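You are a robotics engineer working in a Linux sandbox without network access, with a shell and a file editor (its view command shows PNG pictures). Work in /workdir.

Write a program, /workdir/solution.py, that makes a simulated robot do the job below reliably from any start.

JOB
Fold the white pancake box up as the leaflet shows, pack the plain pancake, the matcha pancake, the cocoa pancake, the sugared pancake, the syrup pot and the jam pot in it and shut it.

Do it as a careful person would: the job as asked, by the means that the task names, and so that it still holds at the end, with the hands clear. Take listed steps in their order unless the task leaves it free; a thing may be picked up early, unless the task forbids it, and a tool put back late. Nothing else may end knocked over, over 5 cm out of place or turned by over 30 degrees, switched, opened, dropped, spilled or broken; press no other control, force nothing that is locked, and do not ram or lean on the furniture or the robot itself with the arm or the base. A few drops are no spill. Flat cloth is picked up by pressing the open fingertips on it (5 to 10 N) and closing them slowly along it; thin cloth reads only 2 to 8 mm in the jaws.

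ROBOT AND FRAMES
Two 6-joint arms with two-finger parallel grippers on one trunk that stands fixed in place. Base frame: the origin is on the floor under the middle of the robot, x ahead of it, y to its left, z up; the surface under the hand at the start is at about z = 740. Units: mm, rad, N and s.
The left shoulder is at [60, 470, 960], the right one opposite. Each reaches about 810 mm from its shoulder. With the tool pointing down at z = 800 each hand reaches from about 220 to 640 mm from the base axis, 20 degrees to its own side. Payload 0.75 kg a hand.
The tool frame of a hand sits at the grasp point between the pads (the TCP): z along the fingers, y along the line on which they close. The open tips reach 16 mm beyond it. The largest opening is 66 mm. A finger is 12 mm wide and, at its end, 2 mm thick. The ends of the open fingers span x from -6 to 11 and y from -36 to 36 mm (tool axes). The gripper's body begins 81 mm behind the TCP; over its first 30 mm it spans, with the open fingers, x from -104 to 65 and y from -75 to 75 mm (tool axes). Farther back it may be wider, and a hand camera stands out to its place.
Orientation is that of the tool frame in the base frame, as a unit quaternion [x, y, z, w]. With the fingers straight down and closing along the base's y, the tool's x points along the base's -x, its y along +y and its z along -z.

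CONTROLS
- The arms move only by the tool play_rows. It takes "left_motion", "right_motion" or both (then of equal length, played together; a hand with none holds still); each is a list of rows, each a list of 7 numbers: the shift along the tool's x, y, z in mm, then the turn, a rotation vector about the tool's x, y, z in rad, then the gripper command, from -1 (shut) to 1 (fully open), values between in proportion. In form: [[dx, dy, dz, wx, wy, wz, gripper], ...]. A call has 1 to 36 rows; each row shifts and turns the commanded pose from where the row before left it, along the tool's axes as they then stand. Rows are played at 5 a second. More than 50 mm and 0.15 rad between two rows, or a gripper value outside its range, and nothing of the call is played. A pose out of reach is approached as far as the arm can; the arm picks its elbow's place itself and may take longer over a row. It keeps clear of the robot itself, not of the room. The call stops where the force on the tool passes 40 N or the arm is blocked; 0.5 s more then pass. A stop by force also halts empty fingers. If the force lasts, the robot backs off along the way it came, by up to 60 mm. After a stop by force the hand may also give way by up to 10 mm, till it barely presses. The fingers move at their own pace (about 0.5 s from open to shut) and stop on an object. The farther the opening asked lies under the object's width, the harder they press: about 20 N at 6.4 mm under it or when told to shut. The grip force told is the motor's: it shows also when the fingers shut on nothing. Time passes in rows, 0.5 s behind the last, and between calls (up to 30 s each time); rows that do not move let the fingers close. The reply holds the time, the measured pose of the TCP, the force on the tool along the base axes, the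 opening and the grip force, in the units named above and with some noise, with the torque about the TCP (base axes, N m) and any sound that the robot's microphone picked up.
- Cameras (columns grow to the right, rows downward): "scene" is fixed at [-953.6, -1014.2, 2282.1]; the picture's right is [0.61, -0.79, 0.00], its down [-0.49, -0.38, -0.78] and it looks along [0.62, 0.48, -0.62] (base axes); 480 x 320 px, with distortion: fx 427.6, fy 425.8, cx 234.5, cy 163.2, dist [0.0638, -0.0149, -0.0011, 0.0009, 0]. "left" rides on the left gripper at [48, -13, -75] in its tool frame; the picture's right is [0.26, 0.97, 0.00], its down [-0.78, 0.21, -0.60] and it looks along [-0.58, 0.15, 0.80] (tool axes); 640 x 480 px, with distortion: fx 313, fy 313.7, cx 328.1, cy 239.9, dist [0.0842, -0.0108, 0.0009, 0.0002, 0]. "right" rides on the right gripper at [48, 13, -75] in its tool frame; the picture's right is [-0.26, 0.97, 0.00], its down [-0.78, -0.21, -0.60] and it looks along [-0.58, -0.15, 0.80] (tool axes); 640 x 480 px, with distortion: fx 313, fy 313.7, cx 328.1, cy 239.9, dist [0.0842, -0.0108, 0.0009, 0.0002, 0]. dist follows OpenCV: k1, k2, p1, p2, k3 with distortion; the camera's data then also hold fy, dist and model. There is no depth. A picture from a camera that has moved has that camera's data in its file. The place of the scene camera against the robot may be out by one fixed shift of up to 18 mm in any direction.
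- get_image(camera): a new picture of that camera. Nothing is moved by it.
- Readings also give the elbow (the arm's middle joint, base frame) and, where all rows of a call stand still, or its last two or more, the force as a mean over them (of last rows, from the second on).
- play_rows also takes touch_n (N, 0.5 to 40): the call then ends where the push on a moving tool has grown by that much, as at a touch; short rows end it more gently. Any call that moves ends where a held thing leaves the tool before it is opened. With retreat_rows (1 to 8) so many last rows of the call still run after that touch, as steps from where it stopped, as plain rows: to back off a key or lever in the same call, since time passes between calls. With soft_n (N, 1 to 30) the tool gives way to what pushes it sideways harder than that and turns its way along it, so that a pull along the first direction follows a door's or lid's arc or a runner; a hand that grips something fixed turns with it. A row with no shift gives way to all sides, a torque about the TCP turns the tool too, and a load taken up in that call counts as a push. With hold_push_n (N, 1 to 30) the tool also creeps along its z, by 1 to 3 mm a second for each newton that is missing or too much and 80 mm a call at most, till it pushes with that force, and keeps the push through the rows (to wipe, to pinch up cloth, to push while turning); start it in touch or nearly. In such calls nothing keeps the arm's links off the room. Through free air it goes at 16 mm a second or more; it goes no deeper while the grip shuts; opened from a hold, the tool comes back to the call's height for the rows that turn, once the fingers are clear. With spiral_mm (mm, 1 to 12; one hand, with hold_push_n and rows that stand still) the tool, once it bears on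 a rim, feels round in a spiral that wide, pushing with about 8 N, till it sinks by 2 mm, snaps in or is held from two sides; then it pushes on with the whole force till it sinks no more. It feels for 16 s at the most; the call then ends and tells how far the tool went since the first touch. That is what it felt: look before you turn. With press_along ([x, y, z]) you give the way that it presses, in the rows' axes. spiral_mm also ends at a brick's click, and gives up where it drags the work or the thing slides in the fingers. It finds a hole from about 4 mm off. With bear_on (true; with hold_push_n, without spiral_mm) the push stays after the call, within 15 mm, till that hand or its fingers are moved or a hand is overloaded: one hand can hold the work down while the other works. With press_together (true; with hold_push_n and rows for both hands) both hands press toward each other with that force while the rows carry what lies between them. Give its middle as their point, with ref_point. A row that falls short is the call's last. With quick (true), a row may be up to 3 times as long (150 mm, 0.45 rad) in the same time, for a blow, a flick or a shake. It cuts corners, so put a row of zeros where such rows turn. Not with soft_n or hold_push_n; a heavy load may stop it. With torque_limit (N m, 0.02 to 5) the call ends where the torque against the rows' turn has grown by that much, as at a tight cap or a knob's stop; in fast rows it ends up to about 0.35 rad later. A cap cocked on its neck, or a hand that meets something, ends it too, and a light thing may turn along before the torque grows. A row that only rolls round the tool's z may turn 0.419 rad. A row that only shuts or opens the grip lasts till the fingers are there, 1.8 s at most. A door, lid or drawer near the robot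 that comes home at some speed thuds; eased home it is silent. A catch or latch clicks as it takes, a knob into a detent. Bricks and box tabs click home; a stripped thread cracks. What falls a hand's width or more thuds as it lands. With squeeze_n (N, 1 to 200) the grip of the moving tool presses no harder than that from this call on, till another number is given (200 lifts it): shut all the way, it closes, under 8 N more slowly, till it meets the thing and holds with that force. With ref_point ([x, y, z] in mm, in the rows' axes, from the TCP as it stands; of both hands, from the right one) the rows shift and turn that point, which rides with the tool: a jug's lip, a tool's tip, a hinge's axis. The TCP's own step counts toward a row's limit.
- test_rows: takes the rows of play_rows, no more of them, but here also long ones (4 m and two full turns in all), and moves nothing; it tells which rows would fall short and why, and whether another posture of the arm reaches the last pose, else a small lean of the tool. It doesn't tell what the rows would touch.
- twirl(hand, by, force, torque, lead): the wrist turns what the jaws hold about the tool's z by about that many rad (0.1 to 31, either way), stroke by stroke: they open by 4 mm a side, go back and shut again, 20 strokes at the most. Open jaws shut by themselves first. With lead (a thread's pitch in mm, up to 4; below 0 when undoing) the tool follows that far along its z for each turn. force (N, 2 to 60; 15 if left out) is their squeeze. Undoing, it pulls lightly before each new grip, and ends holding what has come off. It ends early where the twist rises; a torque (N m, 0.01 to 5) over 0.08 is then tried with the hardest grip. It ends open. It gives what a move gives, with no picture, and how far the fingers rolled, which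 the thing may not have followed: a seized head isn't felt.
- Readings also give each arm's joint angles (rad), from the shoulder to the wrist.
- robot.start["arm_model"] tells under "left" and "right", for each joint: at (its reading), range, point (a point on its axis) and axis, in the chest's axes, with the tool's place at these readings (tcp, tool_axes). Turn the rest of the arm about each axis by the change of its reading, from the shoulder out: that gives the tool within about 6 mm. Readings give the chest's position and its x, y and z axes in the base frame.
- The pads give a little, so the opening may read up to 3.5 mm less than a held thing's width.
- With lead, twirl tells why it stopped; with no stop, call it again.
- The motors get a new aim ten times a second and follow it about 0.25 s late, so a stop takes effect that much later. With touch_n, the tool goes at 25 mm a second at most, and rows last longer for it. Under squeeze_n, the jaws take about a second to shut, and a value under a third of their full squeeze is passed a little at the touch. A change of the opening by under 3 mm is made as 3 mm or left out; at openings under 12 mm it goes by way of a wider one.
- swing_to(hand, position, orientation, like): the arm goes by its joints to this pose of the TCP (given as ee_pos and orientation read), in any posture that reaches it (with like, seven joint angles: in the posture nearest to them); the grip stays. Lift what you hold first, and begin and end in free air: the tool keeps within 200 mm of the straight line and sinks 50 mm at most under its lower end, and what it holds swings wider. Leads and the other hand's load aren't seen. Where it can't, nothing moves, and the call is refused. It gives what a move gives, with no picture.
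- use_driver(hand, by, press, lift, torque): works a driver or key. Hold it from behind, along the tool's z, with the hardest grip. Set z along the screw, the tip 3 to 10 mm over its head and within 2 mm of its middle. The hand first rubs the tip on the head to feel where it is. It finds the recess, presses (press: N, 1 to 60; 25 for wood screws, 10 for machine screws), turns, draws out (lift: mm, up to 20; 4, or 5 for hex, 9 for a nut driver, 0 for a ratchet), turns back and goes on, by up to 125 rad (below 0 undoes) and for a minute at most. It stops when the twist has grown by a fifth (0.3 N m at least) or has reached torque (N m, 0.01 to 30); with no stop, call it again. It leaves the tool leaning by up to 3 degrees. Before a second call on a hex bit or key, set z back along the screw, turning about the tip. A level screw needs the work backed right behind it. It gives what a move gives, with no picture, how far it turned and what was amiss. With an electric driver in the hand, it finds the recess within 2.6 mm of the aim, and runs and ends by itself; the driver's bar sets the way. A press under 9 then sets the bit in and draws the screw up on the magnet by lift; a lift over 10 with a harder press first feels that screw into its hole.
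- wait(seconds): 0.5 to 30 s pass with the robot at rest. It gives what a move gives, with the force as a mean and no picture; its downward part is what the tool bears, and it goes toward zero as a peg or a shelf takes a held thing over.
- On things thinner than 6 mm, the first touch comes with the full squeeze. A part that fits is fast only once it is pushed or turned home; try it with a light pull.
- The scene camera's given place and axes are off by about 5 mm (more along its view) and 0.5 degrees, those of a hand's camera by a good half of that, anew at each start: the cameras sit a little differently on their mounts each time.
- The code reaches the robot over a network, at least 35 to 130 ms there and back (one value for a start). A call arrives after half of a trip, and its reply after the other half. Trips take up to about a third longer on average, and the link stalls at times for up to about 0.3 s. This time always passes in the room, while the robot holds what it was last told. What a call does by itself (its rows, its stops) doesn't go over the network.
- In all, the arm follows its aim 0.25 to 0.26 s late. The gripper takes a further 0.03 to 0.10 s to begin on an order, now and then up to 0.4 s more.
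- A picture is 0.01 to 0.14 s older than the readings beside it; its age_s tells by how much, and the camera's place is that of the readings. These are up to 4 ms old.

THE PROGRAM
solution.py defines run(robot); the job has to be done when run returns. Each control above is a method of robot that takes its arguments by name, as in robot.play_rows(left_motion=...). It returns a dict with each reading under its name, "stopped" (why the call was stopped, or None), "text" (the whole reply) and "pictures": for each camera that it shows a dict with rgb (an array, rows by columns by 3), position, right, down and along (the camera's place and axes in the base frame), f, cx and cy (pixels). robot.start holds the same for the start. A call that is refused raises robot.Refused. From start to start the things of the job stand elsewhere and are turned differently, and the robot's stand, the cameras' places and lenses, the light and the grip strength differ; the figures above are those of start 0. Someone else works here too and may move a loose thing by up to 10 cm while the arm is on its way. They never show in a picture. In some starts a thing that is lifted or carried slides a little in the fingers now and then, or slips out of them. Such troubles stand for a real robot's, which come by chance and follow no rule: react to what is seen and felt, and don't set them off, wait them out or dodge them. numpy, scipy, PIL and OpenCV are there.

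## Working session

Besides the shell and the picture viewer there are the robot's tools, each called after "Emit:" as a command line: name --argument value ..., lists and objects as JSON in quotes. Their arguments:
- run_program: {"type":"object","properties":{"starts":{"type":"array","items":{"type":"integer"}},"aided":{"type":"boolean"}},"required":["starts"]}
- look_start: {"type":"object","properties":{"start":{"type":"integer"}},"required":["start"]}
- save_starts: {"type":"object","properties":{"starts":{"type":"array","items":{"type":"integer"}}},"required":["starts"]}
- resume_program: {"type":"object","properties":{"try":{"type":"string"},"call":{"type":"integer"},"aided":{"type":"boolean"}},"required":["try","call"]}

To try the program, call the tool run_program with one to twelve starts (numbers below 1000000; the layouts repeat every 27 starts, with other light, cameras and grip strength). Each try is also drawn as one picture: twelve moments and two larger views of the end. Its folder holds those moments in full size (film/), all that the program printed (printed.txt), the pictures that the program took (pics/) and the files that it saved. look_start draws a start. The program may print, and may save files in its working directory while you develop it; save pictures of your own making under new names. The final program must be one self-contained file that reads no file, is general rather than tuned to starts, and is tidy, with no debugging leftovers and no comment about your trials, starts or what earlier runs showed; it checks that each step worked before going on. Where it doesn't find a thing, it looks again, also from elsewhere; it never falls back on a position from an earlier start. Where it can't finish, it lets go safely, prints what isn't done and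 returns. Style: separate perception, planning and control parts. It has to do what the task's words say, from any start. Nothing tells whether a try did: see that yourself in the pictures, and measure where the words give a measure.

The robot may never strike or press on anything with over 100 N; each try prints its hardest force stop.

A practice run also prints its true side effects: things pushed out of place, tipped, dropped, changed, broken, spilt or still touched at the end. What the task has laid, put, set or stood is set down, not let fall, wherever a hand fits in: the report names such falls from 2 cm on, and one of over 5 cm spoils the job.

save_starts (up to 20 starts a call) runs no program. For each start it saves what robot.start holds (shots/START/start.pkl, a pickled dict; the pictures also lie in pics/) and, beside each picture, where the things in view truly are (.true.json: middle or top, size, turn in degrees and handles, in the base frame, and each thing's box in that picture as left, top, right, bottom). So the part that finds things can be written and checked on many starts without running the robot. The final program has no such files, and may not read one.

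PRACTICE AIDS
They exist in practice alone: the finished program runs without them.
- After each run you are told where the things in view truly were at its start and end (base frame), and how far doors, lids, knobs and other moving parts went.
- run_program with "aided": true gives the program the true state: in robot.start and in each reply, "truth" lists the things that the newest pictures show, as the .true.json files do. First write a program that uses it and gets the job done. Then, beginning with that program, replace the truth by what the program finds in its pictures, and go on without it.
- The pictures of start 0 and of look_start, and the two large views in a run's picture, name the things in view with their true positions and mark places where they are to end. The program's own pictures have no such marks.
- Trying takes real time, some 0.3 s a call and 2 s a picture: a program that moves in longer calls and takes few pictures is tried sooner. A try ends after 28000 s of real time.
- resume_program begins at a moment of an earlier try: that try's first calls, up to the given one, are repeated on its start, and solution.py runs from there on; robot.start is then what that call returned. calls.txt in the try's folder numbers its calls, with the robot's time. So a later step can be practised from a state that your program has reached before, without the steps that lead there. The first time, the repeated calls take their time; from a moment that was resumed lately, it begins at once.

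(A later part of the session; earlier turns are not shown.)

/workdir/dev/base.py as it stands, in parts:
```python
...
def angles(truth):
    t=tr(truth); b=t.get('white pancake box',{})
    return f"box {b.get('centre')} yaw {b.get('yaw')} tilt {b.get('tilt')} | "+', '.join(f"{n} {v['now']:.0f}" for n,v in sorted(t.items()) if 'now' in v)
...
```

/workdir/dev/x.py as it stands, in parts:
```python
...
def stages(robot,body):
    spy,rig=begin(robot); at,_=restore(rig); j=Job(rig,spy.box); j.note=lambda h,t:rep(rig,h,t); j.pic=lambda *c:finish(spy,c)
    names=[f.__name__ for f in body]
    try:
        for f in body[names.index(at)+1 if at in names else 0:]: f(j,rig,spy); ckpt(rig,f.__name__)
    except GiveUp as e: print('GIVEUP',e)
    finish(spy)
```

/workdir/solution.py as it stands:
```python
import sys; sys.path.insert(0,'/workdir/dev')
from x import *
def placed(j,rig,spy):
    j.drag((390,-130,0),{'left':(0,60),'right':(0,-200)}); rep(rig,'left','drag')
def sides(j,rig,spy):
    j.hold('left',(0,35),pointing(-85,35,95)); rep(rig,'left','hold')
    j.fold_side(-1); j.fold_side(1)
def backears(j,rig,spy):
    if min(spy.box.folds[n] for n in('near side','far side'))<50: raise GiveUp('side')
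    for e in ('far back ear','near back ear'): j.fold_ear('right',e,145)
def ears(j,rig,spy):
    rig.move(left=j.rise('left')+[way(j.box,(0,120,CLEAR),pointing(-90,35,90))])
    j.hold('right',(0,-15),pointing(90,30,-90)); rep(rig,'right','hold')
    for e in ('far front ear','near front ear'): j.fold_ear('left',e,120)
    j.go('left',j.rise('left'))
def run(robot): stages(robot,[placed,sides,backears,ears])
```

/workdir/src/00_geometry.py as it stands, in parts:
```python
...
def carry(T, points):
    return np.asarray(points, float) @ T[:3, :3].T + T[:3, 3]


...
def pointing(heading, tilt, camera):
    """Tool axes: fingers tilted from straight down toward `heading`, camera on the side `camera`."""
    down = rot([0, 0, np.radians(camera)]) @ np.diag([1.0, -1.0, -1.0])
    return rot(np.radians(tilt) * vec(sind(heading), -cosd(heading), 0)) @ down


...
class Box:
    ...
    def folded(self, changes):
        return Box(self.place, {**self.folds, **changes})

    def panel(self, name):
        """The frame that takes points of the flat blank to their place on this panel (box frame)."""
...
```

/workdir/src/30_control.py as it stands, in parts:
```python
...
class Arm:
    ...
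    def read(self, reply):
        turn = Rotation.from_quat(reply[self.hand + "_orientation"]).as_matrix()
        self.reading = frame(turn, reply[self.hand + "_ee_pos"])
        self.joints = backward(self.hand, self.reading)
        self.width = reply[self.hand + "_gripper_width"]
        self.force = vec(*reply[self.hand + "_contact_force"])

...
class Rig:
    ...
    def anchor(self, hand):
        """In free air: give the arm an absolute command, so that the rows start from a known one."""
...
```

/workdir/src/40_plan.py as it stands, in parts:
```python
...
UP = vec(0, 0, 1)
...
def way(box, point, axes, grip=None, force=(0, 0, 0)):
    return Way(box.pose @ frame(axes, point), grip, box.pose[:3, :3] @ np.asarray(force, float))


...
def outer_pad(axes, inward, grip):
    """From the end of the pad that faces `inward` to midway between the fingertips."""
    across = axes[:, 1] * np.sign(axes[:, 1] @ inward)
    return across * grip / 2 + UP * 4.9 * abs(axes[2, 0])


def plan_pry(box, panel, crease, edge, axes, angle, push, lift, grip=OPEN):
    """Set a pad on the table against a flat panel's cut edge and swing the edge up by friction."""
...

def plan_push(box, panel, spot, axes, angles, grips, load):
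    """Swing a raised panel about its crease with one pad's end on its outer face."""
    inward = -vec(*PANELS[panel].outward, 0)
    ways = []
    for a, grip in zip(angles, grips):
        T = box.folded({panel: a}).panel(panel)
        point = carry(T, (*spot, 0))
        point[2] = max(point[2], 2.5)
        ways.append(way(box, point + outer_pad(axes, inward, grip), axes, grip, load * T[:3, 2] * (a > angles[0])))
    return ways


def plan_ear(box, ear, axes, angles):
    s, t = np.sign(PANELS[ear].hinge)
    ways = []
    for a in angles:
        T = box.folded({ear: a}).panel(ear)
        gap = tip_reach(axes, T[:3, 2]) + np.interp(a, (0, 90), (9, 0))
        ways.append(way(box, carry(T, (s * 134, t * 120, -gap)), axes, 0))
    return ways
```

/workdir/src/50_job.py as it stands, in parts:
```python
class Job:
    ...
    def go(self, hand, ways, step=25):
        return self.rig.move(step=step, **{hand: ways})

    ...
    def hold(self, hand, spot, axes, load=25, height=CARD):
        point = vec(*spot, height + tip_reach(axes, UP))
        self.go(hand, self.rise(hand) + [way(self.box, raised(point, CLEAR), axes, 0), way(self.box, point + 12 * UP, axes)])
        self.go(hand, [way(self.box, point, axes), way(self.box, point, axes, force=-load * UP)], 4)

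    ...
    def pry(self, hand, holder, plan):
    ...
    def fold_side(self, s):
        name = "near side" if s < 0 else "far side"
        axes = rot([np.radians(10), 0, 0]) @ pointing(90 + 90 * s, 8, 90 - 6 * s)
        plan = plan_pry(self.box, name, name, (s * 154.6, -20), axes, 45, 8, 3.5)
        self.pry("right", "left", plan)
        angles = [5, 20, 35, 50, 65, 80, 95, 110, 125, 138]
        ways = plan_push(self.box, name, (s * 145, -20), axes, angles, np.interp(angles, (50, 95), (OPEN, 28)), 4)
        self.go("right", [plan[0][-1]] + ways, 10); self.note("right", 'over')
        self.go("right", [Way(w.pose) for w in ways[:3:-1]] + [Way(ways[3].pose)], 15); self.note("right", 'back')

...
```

Emit:
resume_program --try "027_start5" --call 9 --aided true

```text
start 5: the program ran to its end; ended at 136 s after 37 calls; force stops 0; side effects: pancake box is still touched; picture: runs/029_start5/film.png
truly, at the start (base frame, mm): white pancake box middle [424.0, -85.0, 741.0], turned -174.0 degrees; plain pancake middle [354.0, 323.0, 756.0], turned 93.0 degrees; white pancake box inside top [424.0, -87.0, 743.0], turned -174.0 degrees; matcha pancake middle [358.0, 237.0, 756.0], turned 173.0 degrees; cocoa pancake middle [444.0, 327.0, 756.0], turned -107.0 degrees; sugared pancake middle [448.0, 242.0, 756.0], turned -27.0 degrees; syrup pot middle [533.0, 332.0, 756.0], turned -87.0 degrees; jam pot middle [538.0, 246.0, 756.0], turned -87.0 degrees; steel tray middle [448.0, 285.0, 746.0], turned -87.0 degrees; white pancake box right front ear middle [286.0, 8.0, 741.0], turned to -0.0 degrees (shut 90.0, open 0.0); white pancake box right side middle [297.0, -99.0, 741.0], turned to 0.0 degrees (shut 90.0, open 0.0); white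 pancake box front wall middle [413.0, 22.0, 741.0], turned to -0.0 degrees (shut 90.0, open 0.0); white pancake box wall top middle [410.0, 52.0, 741.0], turned to -0.0 degrees (shut 90.0, open 0.0); white pancake box inner wall middle [407.0, 81.0, 741.0], turned to -0.0 degrees (shut 90.0, open 0.0); white pancake box right back ear middle [308.0, -206.0, 741.0], turned to 0.0 degrees (shut 90.0, open 0.0); white pancake box back wall middle [436.0, -193.0, 741.0], turned to -0.0 degrees (shut 90.0, open 0.0)
truly, at the end (base frame, mm): white pancake box middle [396.0, -124.0, 741.0], turned -177.0 degrees; plain pancake middle [354.0, 323.0, 756.0], turned 93.0 degrees; white pancake box inside top [396.0, -126.0, 743.0], turned -177.0 degrees; matcha pancake middle [358.0, 237.0, 756.0], turned 173.0 degrees; cocoa pancake middle [444.0, 327.0, 756.0], turned -107.0 degrees; sugared pancake middle [448.0, 242.0, 756.0], turned -27.0 degrees; syrup pot middle [533.0, 332.0, 756.0], turned -87.0 degrees; jam pot middle [538.0, 246.0, 756.0], turned -87.0 degrees; white pancake box right front ear middle [302.0, -37.0, 777.0], turned to 62.2 degrees (shut 90.0, open 0.0); white pancake box back wall middle [402.0, -232.0, 741.0], turned to 0.0 degrees (shut 90.0, open 0.0); white pancake box right back ear middle [313.0, -215.0, 778.0], turned to 72.7 degrees (shut 90.0, open 0.0); white pancake box right side middle [283.0, -129.0, 765.0], turned to 63.8 degrees (shut 90.0, open 0.0); white pancake box left back ear middle [490.0, -208.0, 778.0], turned to 69.7 degrees (shut 90.0, open 0.0); white pancake box left side middle [510.0, -118.0, 765.0], turned to 63.0 degrees (shut 90.0, open 0.0); white pancake box front wall middle [391.0, -16.0, 742.0], turned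 to 0.0 degrees (shut 90.0, open 0.0); white pancake box left front ear middle [482.0, -27.0, 777.0], turned to 61.2 degrees (shut 90.0, open 0.0)
truly, parts that move: white pancake box right front ear turns from 90 (shut) to 0 (open) degrees: -0 at the start, -3.3 to 121.6 on the way, 62.2 at the end; white pancake box right side turns from 90 (shut) to 0 (open) degrees: 0 at the start, 0 to 136.3 on the way, 63.8 at the end; white pancake box front wall turns from 90 (shut) to 0 (open) degrees: -0 at the start, -0 to -0 on the way, 0 at the end; white pancake box wall top turns from 90 (shut) to 0 (open) degrees: -0 at the start, -0 to -0 on the way, -0 at the end; white pancake box inner wall turns from 90 (shut) to 0 (open) degrees: -0 at the start, -0 to -0 on the way, -0 at the end; white pancake box right back ear turns from 90 (shut) to 0 (open) degrees: 0 at the start, -3.3 to 140.5 on the way, 72.7 at the end; white pancake box back wall turns from 90 (shut) to 0 (open) degrees: -0 at the start, -0 to -0 on the way, 0 at the end; white pancake box lid turns from 90 (shut) to 0 (open) degrees: 0 at the start, 0 to 0 on the way, -0 at the end
```

```bash
cd /workdir; dev/lg
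```

```text
/workdir/runs/029_start5
hold l [0 35 6] e [0.1 -1.1 0.7] F [8 -13 20] w0 [395 -126 2]
touch r [-123 -17 4] e [3.7 -3.4 -1.8] F [-7 2 -0] w66 [396 -124 3]
swing r [-110 -17 44] e [5.7 -3.1 -1.8] F [-8 -1 2] w66 [397 -124 3] ns 48
off r [-133 -17 44] e [1.3 2 -0.4] F [1 2 -0] w66 [397 -124 3] ns 21
over r [-56 -19 35] e [-1 0 -0.1] F [-8 -0 2] w29 [397 -124 3] ns 136 nfe -3 nbe -3
back r [-98 -17 40] e [1.1 0.1 1.3] F [-1 0 -0] w28 [397 -124 3] ns 79 nfe -1 nbe -1
touch r [122 -17 4] e [0.3 2 1.6] F [13 1 5] w66 [397 -124 3] ns 70 nfe -1 nbe -1
swing r [109 -18 44] e [-1.1 2.1 0.3] F [9 -2 2] w66 [396 -123 3] ns 70 nfe -1 nbe -1 fs 45
off r [132 -17 44] e [0.3 0.5 5.2] F [-8 -3 -0] w66 [396 -124 3] ns 70 nfe -1 nbe -1 fs 19
over r [56 -19 35] e [1.1 0.6 1.8] F [7 2 2] w28 [396 -124 3] ns 70 nfe -1 nbe -1 fs 136 ffe -2 fbe -2
back r [98 -17 40] e [0 -1.4 -0.1] F [-4 -3 -0] w28 [396 -124 3] ns 70 nfe -1 nbe -1 fs 79 ffe -1 fbe -1
CKPT sides 74.7 call 24
ear r [134 -113 28] e [-2.9 -1.7 -2.5] F [-3 -1 -0] w0 [396 -124 3] ns 70 nfe -1 fs 70 ffe -1
over r [81 -47 39] e [0.3 -1.5 0.2] F [-0 -0 -0] w0 [396 -124 3] ns 70 nfe -1 fs 63 ffe -1 fbe 135
back r [90 -117 37] e [-1.2 -0.4 -0.9] F [-3 -2 -0] w0 [396 -124 3] ns 70 nfe -1 fs 63 ffe -1 fbe 70
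ear r [-137 -113 23] e [-1.7 -1.1 0.7] F [-3 -0 0] w0 [396 -124 3] ns 70 nfe -1 nbe -1 fs 63 ffe -1
over r [-86 -47 41] e [-0.1 -0.1 -0.9] F [-3 -2 0] w0 [396 -124 3] ns 61 nfe -1 nbe 140 fs 63 ffe -1 fbe 70
back r [-95 -118 38] e [0 0.9 -1.5] F [2 -0 -1] w0 [396 -124 3] ns 61 nfe -1 nbe 73 fs 63 ffe -1
CKPT backears 103.0 call 32
hold r [-1 -15 5] e [0.5 0.7 0.1] F [2 2 23] w0 [397 -124 3] ns 61 nfe -1 nbe 73 fs 63 ffe -1 fbe 70
ear l [140 113 19] e [0.5 -0.1 2.1] F [-6 4 -0] w0 [396 -124 3] ns 61 nfe -1 nbe 73 fs 63 ffe -1 fbe 70
over l [82 62 48] e [-0 -0 0.2] F [-5 5 0] w0 [396 -124 3] ns 61 nfe -1 nbe 73 fs 63 ffe 120 fbe 70
back l [107 120 35] e [0.7 0.3 -0.4] F [-0 -0 0] w0 [396 -124 3] ns 61 nfe -1 nbe 73 fs 63 ffe 61 fbe 70
 ! left hand : row 18 (row 18: the arm would meet the robot's body; short by 3.0 mm and 0.0 rad)
ear l [-143 114 27] e [0 0 0] F [-1 6 8] w0 [396 -124 3] ns 61 nfe -1 nbe 73 fs 63 ffe 61 fbe 70
over l [-83 62 49] e [6.3 -3.7 0.8] F [2 -2 0] w0 [396 -124 3] ns 64 nfe 122 nbe 73 fs 63 ffe 61 fbe 70
back l [-107 120 35] e [4.2 -2.3 -1.5] F [-0 0 -2] w0 [396 -124 3] ns 64 nfe 62 nbe 73 fs 63 ffe 61 fbe 70
CKPT ears 135.8 call 43
```

View /tmp/a.png

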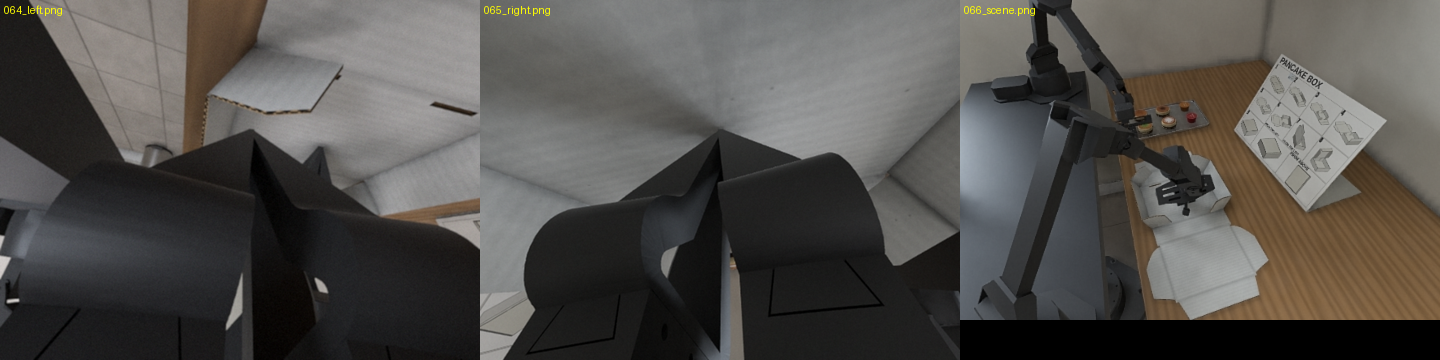

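```bash
cd /workdir; python3 - <<'E'
s=open('src/40_plan.py').read()
a=s.index("def plan_push"); b=s.index("def plan_ear")
s=s[:a]+'''def plan_push(box, creases, spot, axes, angles, grips, load):
    """Swing the last of `creases`' panels through `angles` with one pad's end on its outer face."""
    inward = -vec(*PANELS[creases[-1]].outward, 0)
    ways = []
    for a, grip in zip(angles, np.broadcast_to(grips, len(angles))):
        T = box.folded(dict.fromkeys(creases, a / len(creases))).panel(creases[-1])
        point = carry(T, (*spot, 0))
        point[2] = max(point[2], 2.5)
        ways.append(way(box, point + outer_pad(axes, inward, grip), axes, grip, load * T[:3, 2] * (a > angles[0])))
    return ways


'''+s[b:]
open('src/40_plan.py','w').write(s)
s=open('src/50_job.py').read()
s=s.replace("plan_push(self.box, name, ","plan_push(self.box, [name], ")
s+='''
    def crease_front(self):
        axes = pointing(-90, 20, 180)
        self.pry("left", "right", plan_pry(self.box, "inner", "front", (20, 192.6), axes, 42, 6, 2.5, 28))
        flat = self.box.folded({"front": 0})
        axes = pointing(-90, 35, 180)
        under = vec(45, 183, 4) + outer_pad(axes, vec(0, -1, 0), 28)
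        self.go("left", [way(self.box, under + (0, 25, 0), axes), way(self.box, under, axes)], 10); self.note("left", "under")
        self.hold("right", (-35, 106), pointing(90, 40, -90)); self.note("right", "hold")
        flat.place = self.box.place
        ways = plan_push(flat, ["top", "inner"], (45, 183), axes, np.arange(5, 186, 15), 28, 3)
        self.go("left", ways[:10], 10); self.note("left", "140"); self.pic("left", "scene")
        self.go("left", ways[10:11], 10); self.note("left", "155")
        goal = self.rig.arms["right"].goal
        axes = pointing(90, 35, -90)
        self.go("right", [Way(goal.pose), way(self.box, (-35, 100, 14), pointing(90, 40, -90)), way(self.box, (-20, 50, 16), axes), way(self.box, (-20, -15, 16), axes)], 12); self.note("right", "out")
        self.go("right", [way(self.box, (-20, -15, 6), axes), way(self.box, (-20, -15, 6), axes, force=-25 * UP)], 4)
        self.go("left", ways[10:], 10); self.note("left", "185"); self.pic("left")
        self.go("left", [Way(w.pose) for w in ways[:3:-1]], 15); self.note("left", "back")
'''
open('src/50_job.py','w').write(s)
s=open('solution.py').read()
s=s.replace("def run(robot): stages(robot,[placed,sides,backears,ears])","""def crease(j,rig,spy):
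    rig.anchor('left'); j.crease_front()
def run(robot): stages(robot,[placed,sides,backears,ears,crease])""")
open('solution.py','w').write(s)
E
```

```text
(no output)
```

Emit:
resume_program --try "029_start5" --call 43 --aided true

```text
start 5: the program ran to its end; ended at 179 s after 21 calls; force stops 0; side effects: pancake box is still touched; picture: runs/030_start5/film.png
truly, at the start (base frame, mm): white pancake box middle [424.0, -85.0, 741.0], turned -174.0 degrees; plain pancake middle [354.0, 323.0, 756.0], turned 93.0 degrees; white pancake box inside top [424.0, -87.0, 743.0], turned -174.0 degrees; matcha pancake middle [358.0, 237.0, 756.0], turned 173.0 degrees; cocoa pancake middle [444.0, 327.0, 756.0], turned -107.0 degrees; sugared pancake middle [448.0, 242.0, 756.0], turned -27.0 degrees; syrup pot middle [533.0, 332.0, 756.0], turned -87.0 degrees; jam pot middle [538.0, 246.0, 756.0], turned -87.0 degrees; steel tray middle [448.0, 285.0, 746.0], turned -87.0 degrees; white pancake box right front ear middle [286.0, 8.0, 741.0], turned to -0.0 degrees (shut 90.0, open 0.0); white pancake box right side middle [297.0, -99.0, 741.0], turned to 0.0 degrees (shut 90.0, open 0.0); white pancake box front wall middle [413.0, 22.0, 741.0], turned to -0.0 degrees (shut 90.0, open 0.0); white pancake box wall top middle [410.0, 52.0, 741.0], turned to -0.0 degrees (shut 90.0, open 0.0); white pancake box inner wall middle [407.0, 81.0, 741.0], turned to -0.0 degrees (shut 90.0, open 0.0); white pancake box right back ear middle [308.0, -206.0, 741.0], turned to 0.0 degrees (shut 90.0, open 0.0); white pancake box back wall middle [436.0, -193.0, 741.0], turned to -0.0 degrees (shut 90.0, open 0.0)
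truly, at the end (base frame, mm): white pancake box middle [397.0, -124.0, 741.0], turned -177.0 degrees; plain pancake middle [354.0, 323.0, 756.0], turned 93.0 degrees; white pancake box inside top [397.0, -126.0, 743.0], turned -177.0 degrees; matcha pancake middle [358.0, 237.0, 756.0], turned 173.0 degrees; cocoa pancake middle [444.0, 327.0, 756.0], turned -107.0 degrees; sugared pancake middle [448.0, 242.0, 756.0], turned -27.0 degrees; jam pot middle [538.0, 246.0, 756.0], turned -87.0 degrees; white pancake box inner wall middle [389.0, 43.0, 742.0], turned to -0.1 degrees (shut 90.0, open 0.0); white pancake box wall top middle [391.0, 14.0, 742.0], turned to 0.1 degrees (shut 90.0, open 0.0); white pancake box left front ear middle [483.0, -28.0, 777.0], turned to 61.2 degrees (shut 90.0, open 0.0); white pancake box back wall middle [402.0, -232.0, 741.0], turned to 0.0 degrees (shut 90.0, open 0.0); white pancake box front wall middle [392.0, -16.0, 741.0], turned to -0.0 degrees (shut 90.0, open 0.0); white pancake box right side middle [284.0, -129.0, 765.0], turned to 63.8 degrees (shut 90.0, open 0.0); white pancake box right back ear middle [313.0, -215.0, 778.0], turned to 72.7 degrees (shut 90.0, open 0.0); white pancake box left back ear middle [490.0, -208.0, 778.0], turned to 69.7 degrees (shut 90.0, open 0.0); white pancake box right front ear middle [303.0, -37.0, 777.0], turned to 62.1 degrees (shut 90.0, open 0.0)
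truly, parts that move: white pancake box right front ear turns from 90 (shut) to 0 (open) degrees: -0 at the start, -3.3 to 121.6 on the way, 62.1 at the end; white pancake box right side turns from 90 (shut) to 0 (open) degrees: 0 at the start, 0 to 136.3 on the way, 63.8 at the end; white pancake box front wall turns from 90 (shut) to 0 (open) degrees: -0 at the start, -0 to 0.6 on the way, -0 at the end; white pancake box wall top turns from 90 (shut) to 0 (open) degrees: -0 at the start, -0.4 to 0.1 on the way, 0.1 at the end; white pancake box inner wall turns from 90 (shut) to 0 (open) degrees: -0 at the start, -0.5 to -0 on the way, -0.1 at the end; white pancake box right back ear turns from 90 (shut) to 0 (open) degrees: 0 at the start, -3.3 to 140.5 on the way, 72.7 at the end; white pancake box back wall turns from 90 (shut) to 0 (open) degrees: -0 at the start, -0 to -0 on the way, 0 at the end; white pancake box lid turns from 90 (shut) to 0 (open) degrees: 0 at the start, 0 to 0 on the way, -0 at the end
```

```bash
cd /workdir; dev/lg
```

```text
/workdir/runs/030_start5
touch l [20 179 3] e [-2.7 -2 3.2] F [0 8 6] w29 [396 -124 3] ns 64 nfe 62 nbe 73 fs 63 ffe 61 fbe 70
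swing l [20 152 80] e [-11.5 -6.7 -0.2] F [-2 2 -2] w28 [396 -124 3] ns 64 nfe 62 nbe 73 fs 63 ffe 61 fbe 70
off l [20 188 80] e [-1.6 1.7 -1.9] F [1 -1 -0] w28 [396 -124 3] ns 64 nfe 62 nbe 73 fs 63 ffe 61 fbe 70
under l [45 172 12] e [0.7 0.9 0.8] F [-0 1 -1] w28 [396 -124 3] ns 64 nfe 62 nbe 73 fs 63 ffe 61 fbe 70
hold r [-35 106 6] e [-0.6 0.5 0.2] F [2 4 25] w0 [396 -124 3] ns 64 nfe 62 nbe 73 fs 63 ffe 61
140 l [45 95 44] e [-5.4 -1.3 -1.8] F [-4 4 -0] w28 [396 -124 3] ns 64 nfe 62 nbe 73 fs 63 ffe 61 fbe 70
155 l [45 88 35] e [-5.9 1.5 -5] F [-2 2 0] w28 [396 -124 3] ns 64 nfe 62 nbe 73 fs 63 ffe 61
out r [-20 -14 16] e [-0.6 0.1 -2.1] F [2 0 -0] w0 [396 -125 3] ns 64 nbe 73 fs 63 ffe 61
185 l [44 81 14] e [-2.8 2.4 -1.5] F [-5 4 1] w28 [397 -124 3] ns 64 nbe 73 fs 63 ffe 61
back l [44 148 50] e [0.6 0.8 0.2] F [1 -0 -1] w28 [397 -124 3] ns 64 nbe 73 ffe 61 fbe 70
CKPT crease 178.3 call 61
```

```bash
cd /workdir; ls; ls src dev runs | head -100; cat src/00_geometry.py
```

```text
ckpt
dev
pics
runs
shots
solution.py
src
start0
dev:
__pycache__
base.py
cal0.py
cal1.py
cal2.py
cal3.py
ctl.py
fit0.py
fr0.py
fr1.py
last.sh
lg
mont.py
plot.py
vis.py
x.py

runs:
003_start5
004_start5
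005_start5
006_start5
007_start5
008_start5
009_start5
010_start5
011_start5
012_start23
012_start5
012_start8
013_start5
014_start5
015_start5
016_start5
017_start5
018_start5
019_start5
020_start5
021_start5
022_start5
023_start5
024_start1
024_start5
025_start5
026_start13
026_start5
027_start5
028_start5
029_start5
030_start5

src:
00_geometry.py
10_calib.py
30_control.py
40_plan.py
50_job.py
"""Fold the pancake box, pack four pancakes and two pots in it and shut it.

Parts: geometry and models, perception, control, planning, the job.
Lengths are in mm and forces in N; angles are in degrees, except the arms' joints (rad).
"""
from collections import namedtuple

import cv2
import numpy as np
from scipy.spatial.transform import Rotation

# ======================================================================================
# Geometry and models
# ======================================================================================

TABLE = 740.0
HANDS = ("left", "right")


class GiveUp(Exception):
    """A step could not be done."""


def vec(*values):
    return np.array(values, float)


def unit(v):
    return v / np.linalg.norm(v, axis=-1, keepdims=True)


def sind(a):
    return np.sin(np.radians(a))


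def cosd(a):
    return np.cos(np.radians(a))


def rot(rotvec):
    return cv2.Rodrigues(np.asarray(rotvec, float))[0]


def rotvec_of(matrix):
    return Rotation.from_matrix(matrix).as_rotvec()


def frame(rotation=np.eye(3), origin=(0, 0, 0)):
    T = np.eye(4)
    T[:3, :3], T[:3, 3] = rotation, origin
    return T


def inverse(T):
    return frame(T[:3, :3].T, -T[:3, :3].T @ T[:3, 3])


def carry(T, points):
    return np.asarray(points, float) @ T[:3, :3].T + T[:3, 3]


def blend(A, B, t):
    turn = rot(t * rotvec_of(A[:3, :3].T @ B[:3, :3]))
    return frame(A[:3, :3] @ turn, A[:3, 3] + t * (B[:3, 3] - A[:3, 3]))


def apart(A, B):
    """Distance (mm) and angle (rad) between two frames."""
    return np.linalg.norm(B[:3, 3] - A[:3, 3]), np.linalg.norm(rotvec_of(A[:3, :3].T @ B[:3, :3]))


def on_table(x, y, yaw):
    return frame(rot([0, 0, np.radians(yaw)]), (x, y, TABLE))


def pointing(heading, tilt, camera):
    """Tool axes: fingers tilted from straight down toward `heading`, camera on the side `camera`."""
    down = rot([0, 0, np.radians(camera)]) @ np.diag([1.0, -1.0, -1.0])
    return rot(np.radians(tilt) * vec(sind(heading), -cosd(heading), 0)) @ down


SHOULDER = {"left": vec(60, 470, 960), "right": vec(60, -470, 960)}
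UPPER_ARM, FOREARM, WRIST_TO_TCP = 305.9, 300.0, 200.0
TIP = frame(origin=(3.4, 0, 16))  # midway between the fingertips, in the tool frame


def forward(hand, q):
    """The tool frame and its Jacobian at the joint angles q."""
    links = [np.eye(3)]
    for angle, axis in zip(q, (2, 1, 1, 2, 1, 2)):
        links.append(links[-1] @ rot(angle * np.eye(3)[axis]))
    elbow = SHOULDER[hand] + UPPER_ARM * links[2][:, 2]
    wrist = elbow + FOREARM * links[3][:, 2]
    tcp = wrist + WRIST_TO_TCP * links[6][:, 2]
    axes = np.array([link[:, k] for link, k in zip(links[1:], (2, 1, 1, 2, 1, 2))])
    pivots = np.array([SHOULDER[hand], SHOULDER[hand], elbow, wrist, wrist, wrist])
    return frame(links[6], tcp), np.c_[np.cross(axes, tcp - pivots), axes].T


def backward(hand, T):
    """Joint angles that give the tool frame T, or stretch toward it."""
    wrist = T[:3, 3] - WRIST_TO_TCP * T[:3, 2] - SHOULDER[hand]
    elbow = np.arccos(np.clip((wrist @ wrist - UPPER_ARM**2 - FOREARM**2) / (2 * UPPER_ARM * FOREARM), -1, 1))
    waist = np.arctan2(wrist[1], wrist[0])
    shoulder = np.arctan2(np.hypot(*wrist[:2]), wrist[2]) - np.arctan2(
        FOREARM * np.sin(elbow), UPPER_ARM + FOREARM * np.cos(elbow))
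    M = (rot([0, 0, waist]) @ rot([0, shoulder + elbow, 0])).T @ T[:3, :3]
    return vec(waist, shoulder, elbow, np.arctan2(M[1, 2], M[0, 2]),
               np.arccos(np.clip(M[2, 2], -1, 1)), np.arctan2(M[2, 1], -M[2, 0]))


# The blank in its own frame: u across, v from the lid to the front wall, z up from the table.
CARD = 3.0
Panel = namedtuple("Panel", "parent hinge outward outline")


def mirrored(half):
    return half + [(-u, v) for u, v in reversed(half)]


def make_panels():
    panels = {
        "base": Panel(None, (0, 0), (0, 1), mirrored([(101.5, 81.5), (101.5, -81.5)])),
        "front": Panel("base", (0, 81.5), (0, 1), mirrored([(103.2, 135.7), (103.2, 87), (101.5, 81.5)])),
        "top": Panel("front", (0, 134.6), (0, 1), mirrored([(99.1, 141.4), (99.1, 134.6)])),
        "inner": Panel("top", (0, 141.4), (0, 1), mirrored(
            [(38.6, 192.6), (40.3, 195.7), (71.9, 195.7), (73.6, 192.6), (96, 192.6), (99.1, 141.4)])),
        "back": Panel("base", (0, -81.5), (0, -1), mirrored([(101.6, -81.5), (101.6, -135.5)])),
        "lid": Panel("back", (0, -134.6), (0, -1), mirrored([(98, -134.6), (98, -288.6)])),
        "flap": Panel("lid", (0, -287.6), (0, -1), mirrored([(92.8, -287.6), (81, -332.9)])),
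    }
    paired = {
        "side": Panel("base", (101.5, 0), (1, 0), [(101.5, 79.1), (154.6, 79.1), (154.6, -79.1), (101.5, -79.1)]),
        "front ear": Panel("side", (129, 78.3), (0, 1),
                           [(104.8, 78.3), (104.8, 138.4), (143, 138.4), (153, 118.5), (153, 78.3)]),
        "back ear": Panel("side", (129, -78.3), (0, -1),
                          [(153, -78.3), (153, -118.5), (143, -138.4), (104.8, -138.4), (104.8, -78.3)]),
        "wing": Panel("lid", (97, -227), (1, 0),
                      [(97, -141), (106.2, -142.8), (115.2, -148.6), (124.3, -158.6), (133.4, -172.8),
                       (142.3, -190.2), (142.3, -263.8), (97, -281.4)]),
    }
    for which, s in (("near ", -1), ("far ", 1)):
        for name, (parent, hinge, outward, outline) in paired.items():
            panels[which + name] = Panel(which + parent if parent == "side" else parent,
                                         (s * hinge[0], hinge[1]), (s * outward[0], outward[1]),
                                         [(s * u, v) for u, v in outline][::s])
    return panels


PANELS = make_panels()
SLOTS = [[(s * 37.8, 72.8), (s * 74.5, 72.8), (s * 74.5, 77.4), (s * 37.8, 77.4)][::s] for s in (-1, 1)]


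class Box:
    """Where the box lies (x, y, yaw) and how far each of its creases is folded."""

    def __init__(self, place, folds=None):
        self.place = np.array(place, float)
        self.folds = dict(folds or dict.fromkeys(PANELS, 0.0))

    @property
    def pose(self):
        return on_table(*self.place)

    def folded(self, changes):
        return Box(self.place, {**self.folds, **changes})

    def panel(self, name):
        """The frame that takes points of the flat blank to their place on this panel (box frame)."""
        parent, hinge, outward, _ = PANELS[name]
        if parent is None:
            return np.eye(4)
        pivot = vec(*hinge, CARD / 2)
        turn = rot(np.radians(self.folds[name]) * vec(outward[1], -outward[0], 0))
        return self.panel(parent) @ frame(turn, pivot - turn @ pivot)
```

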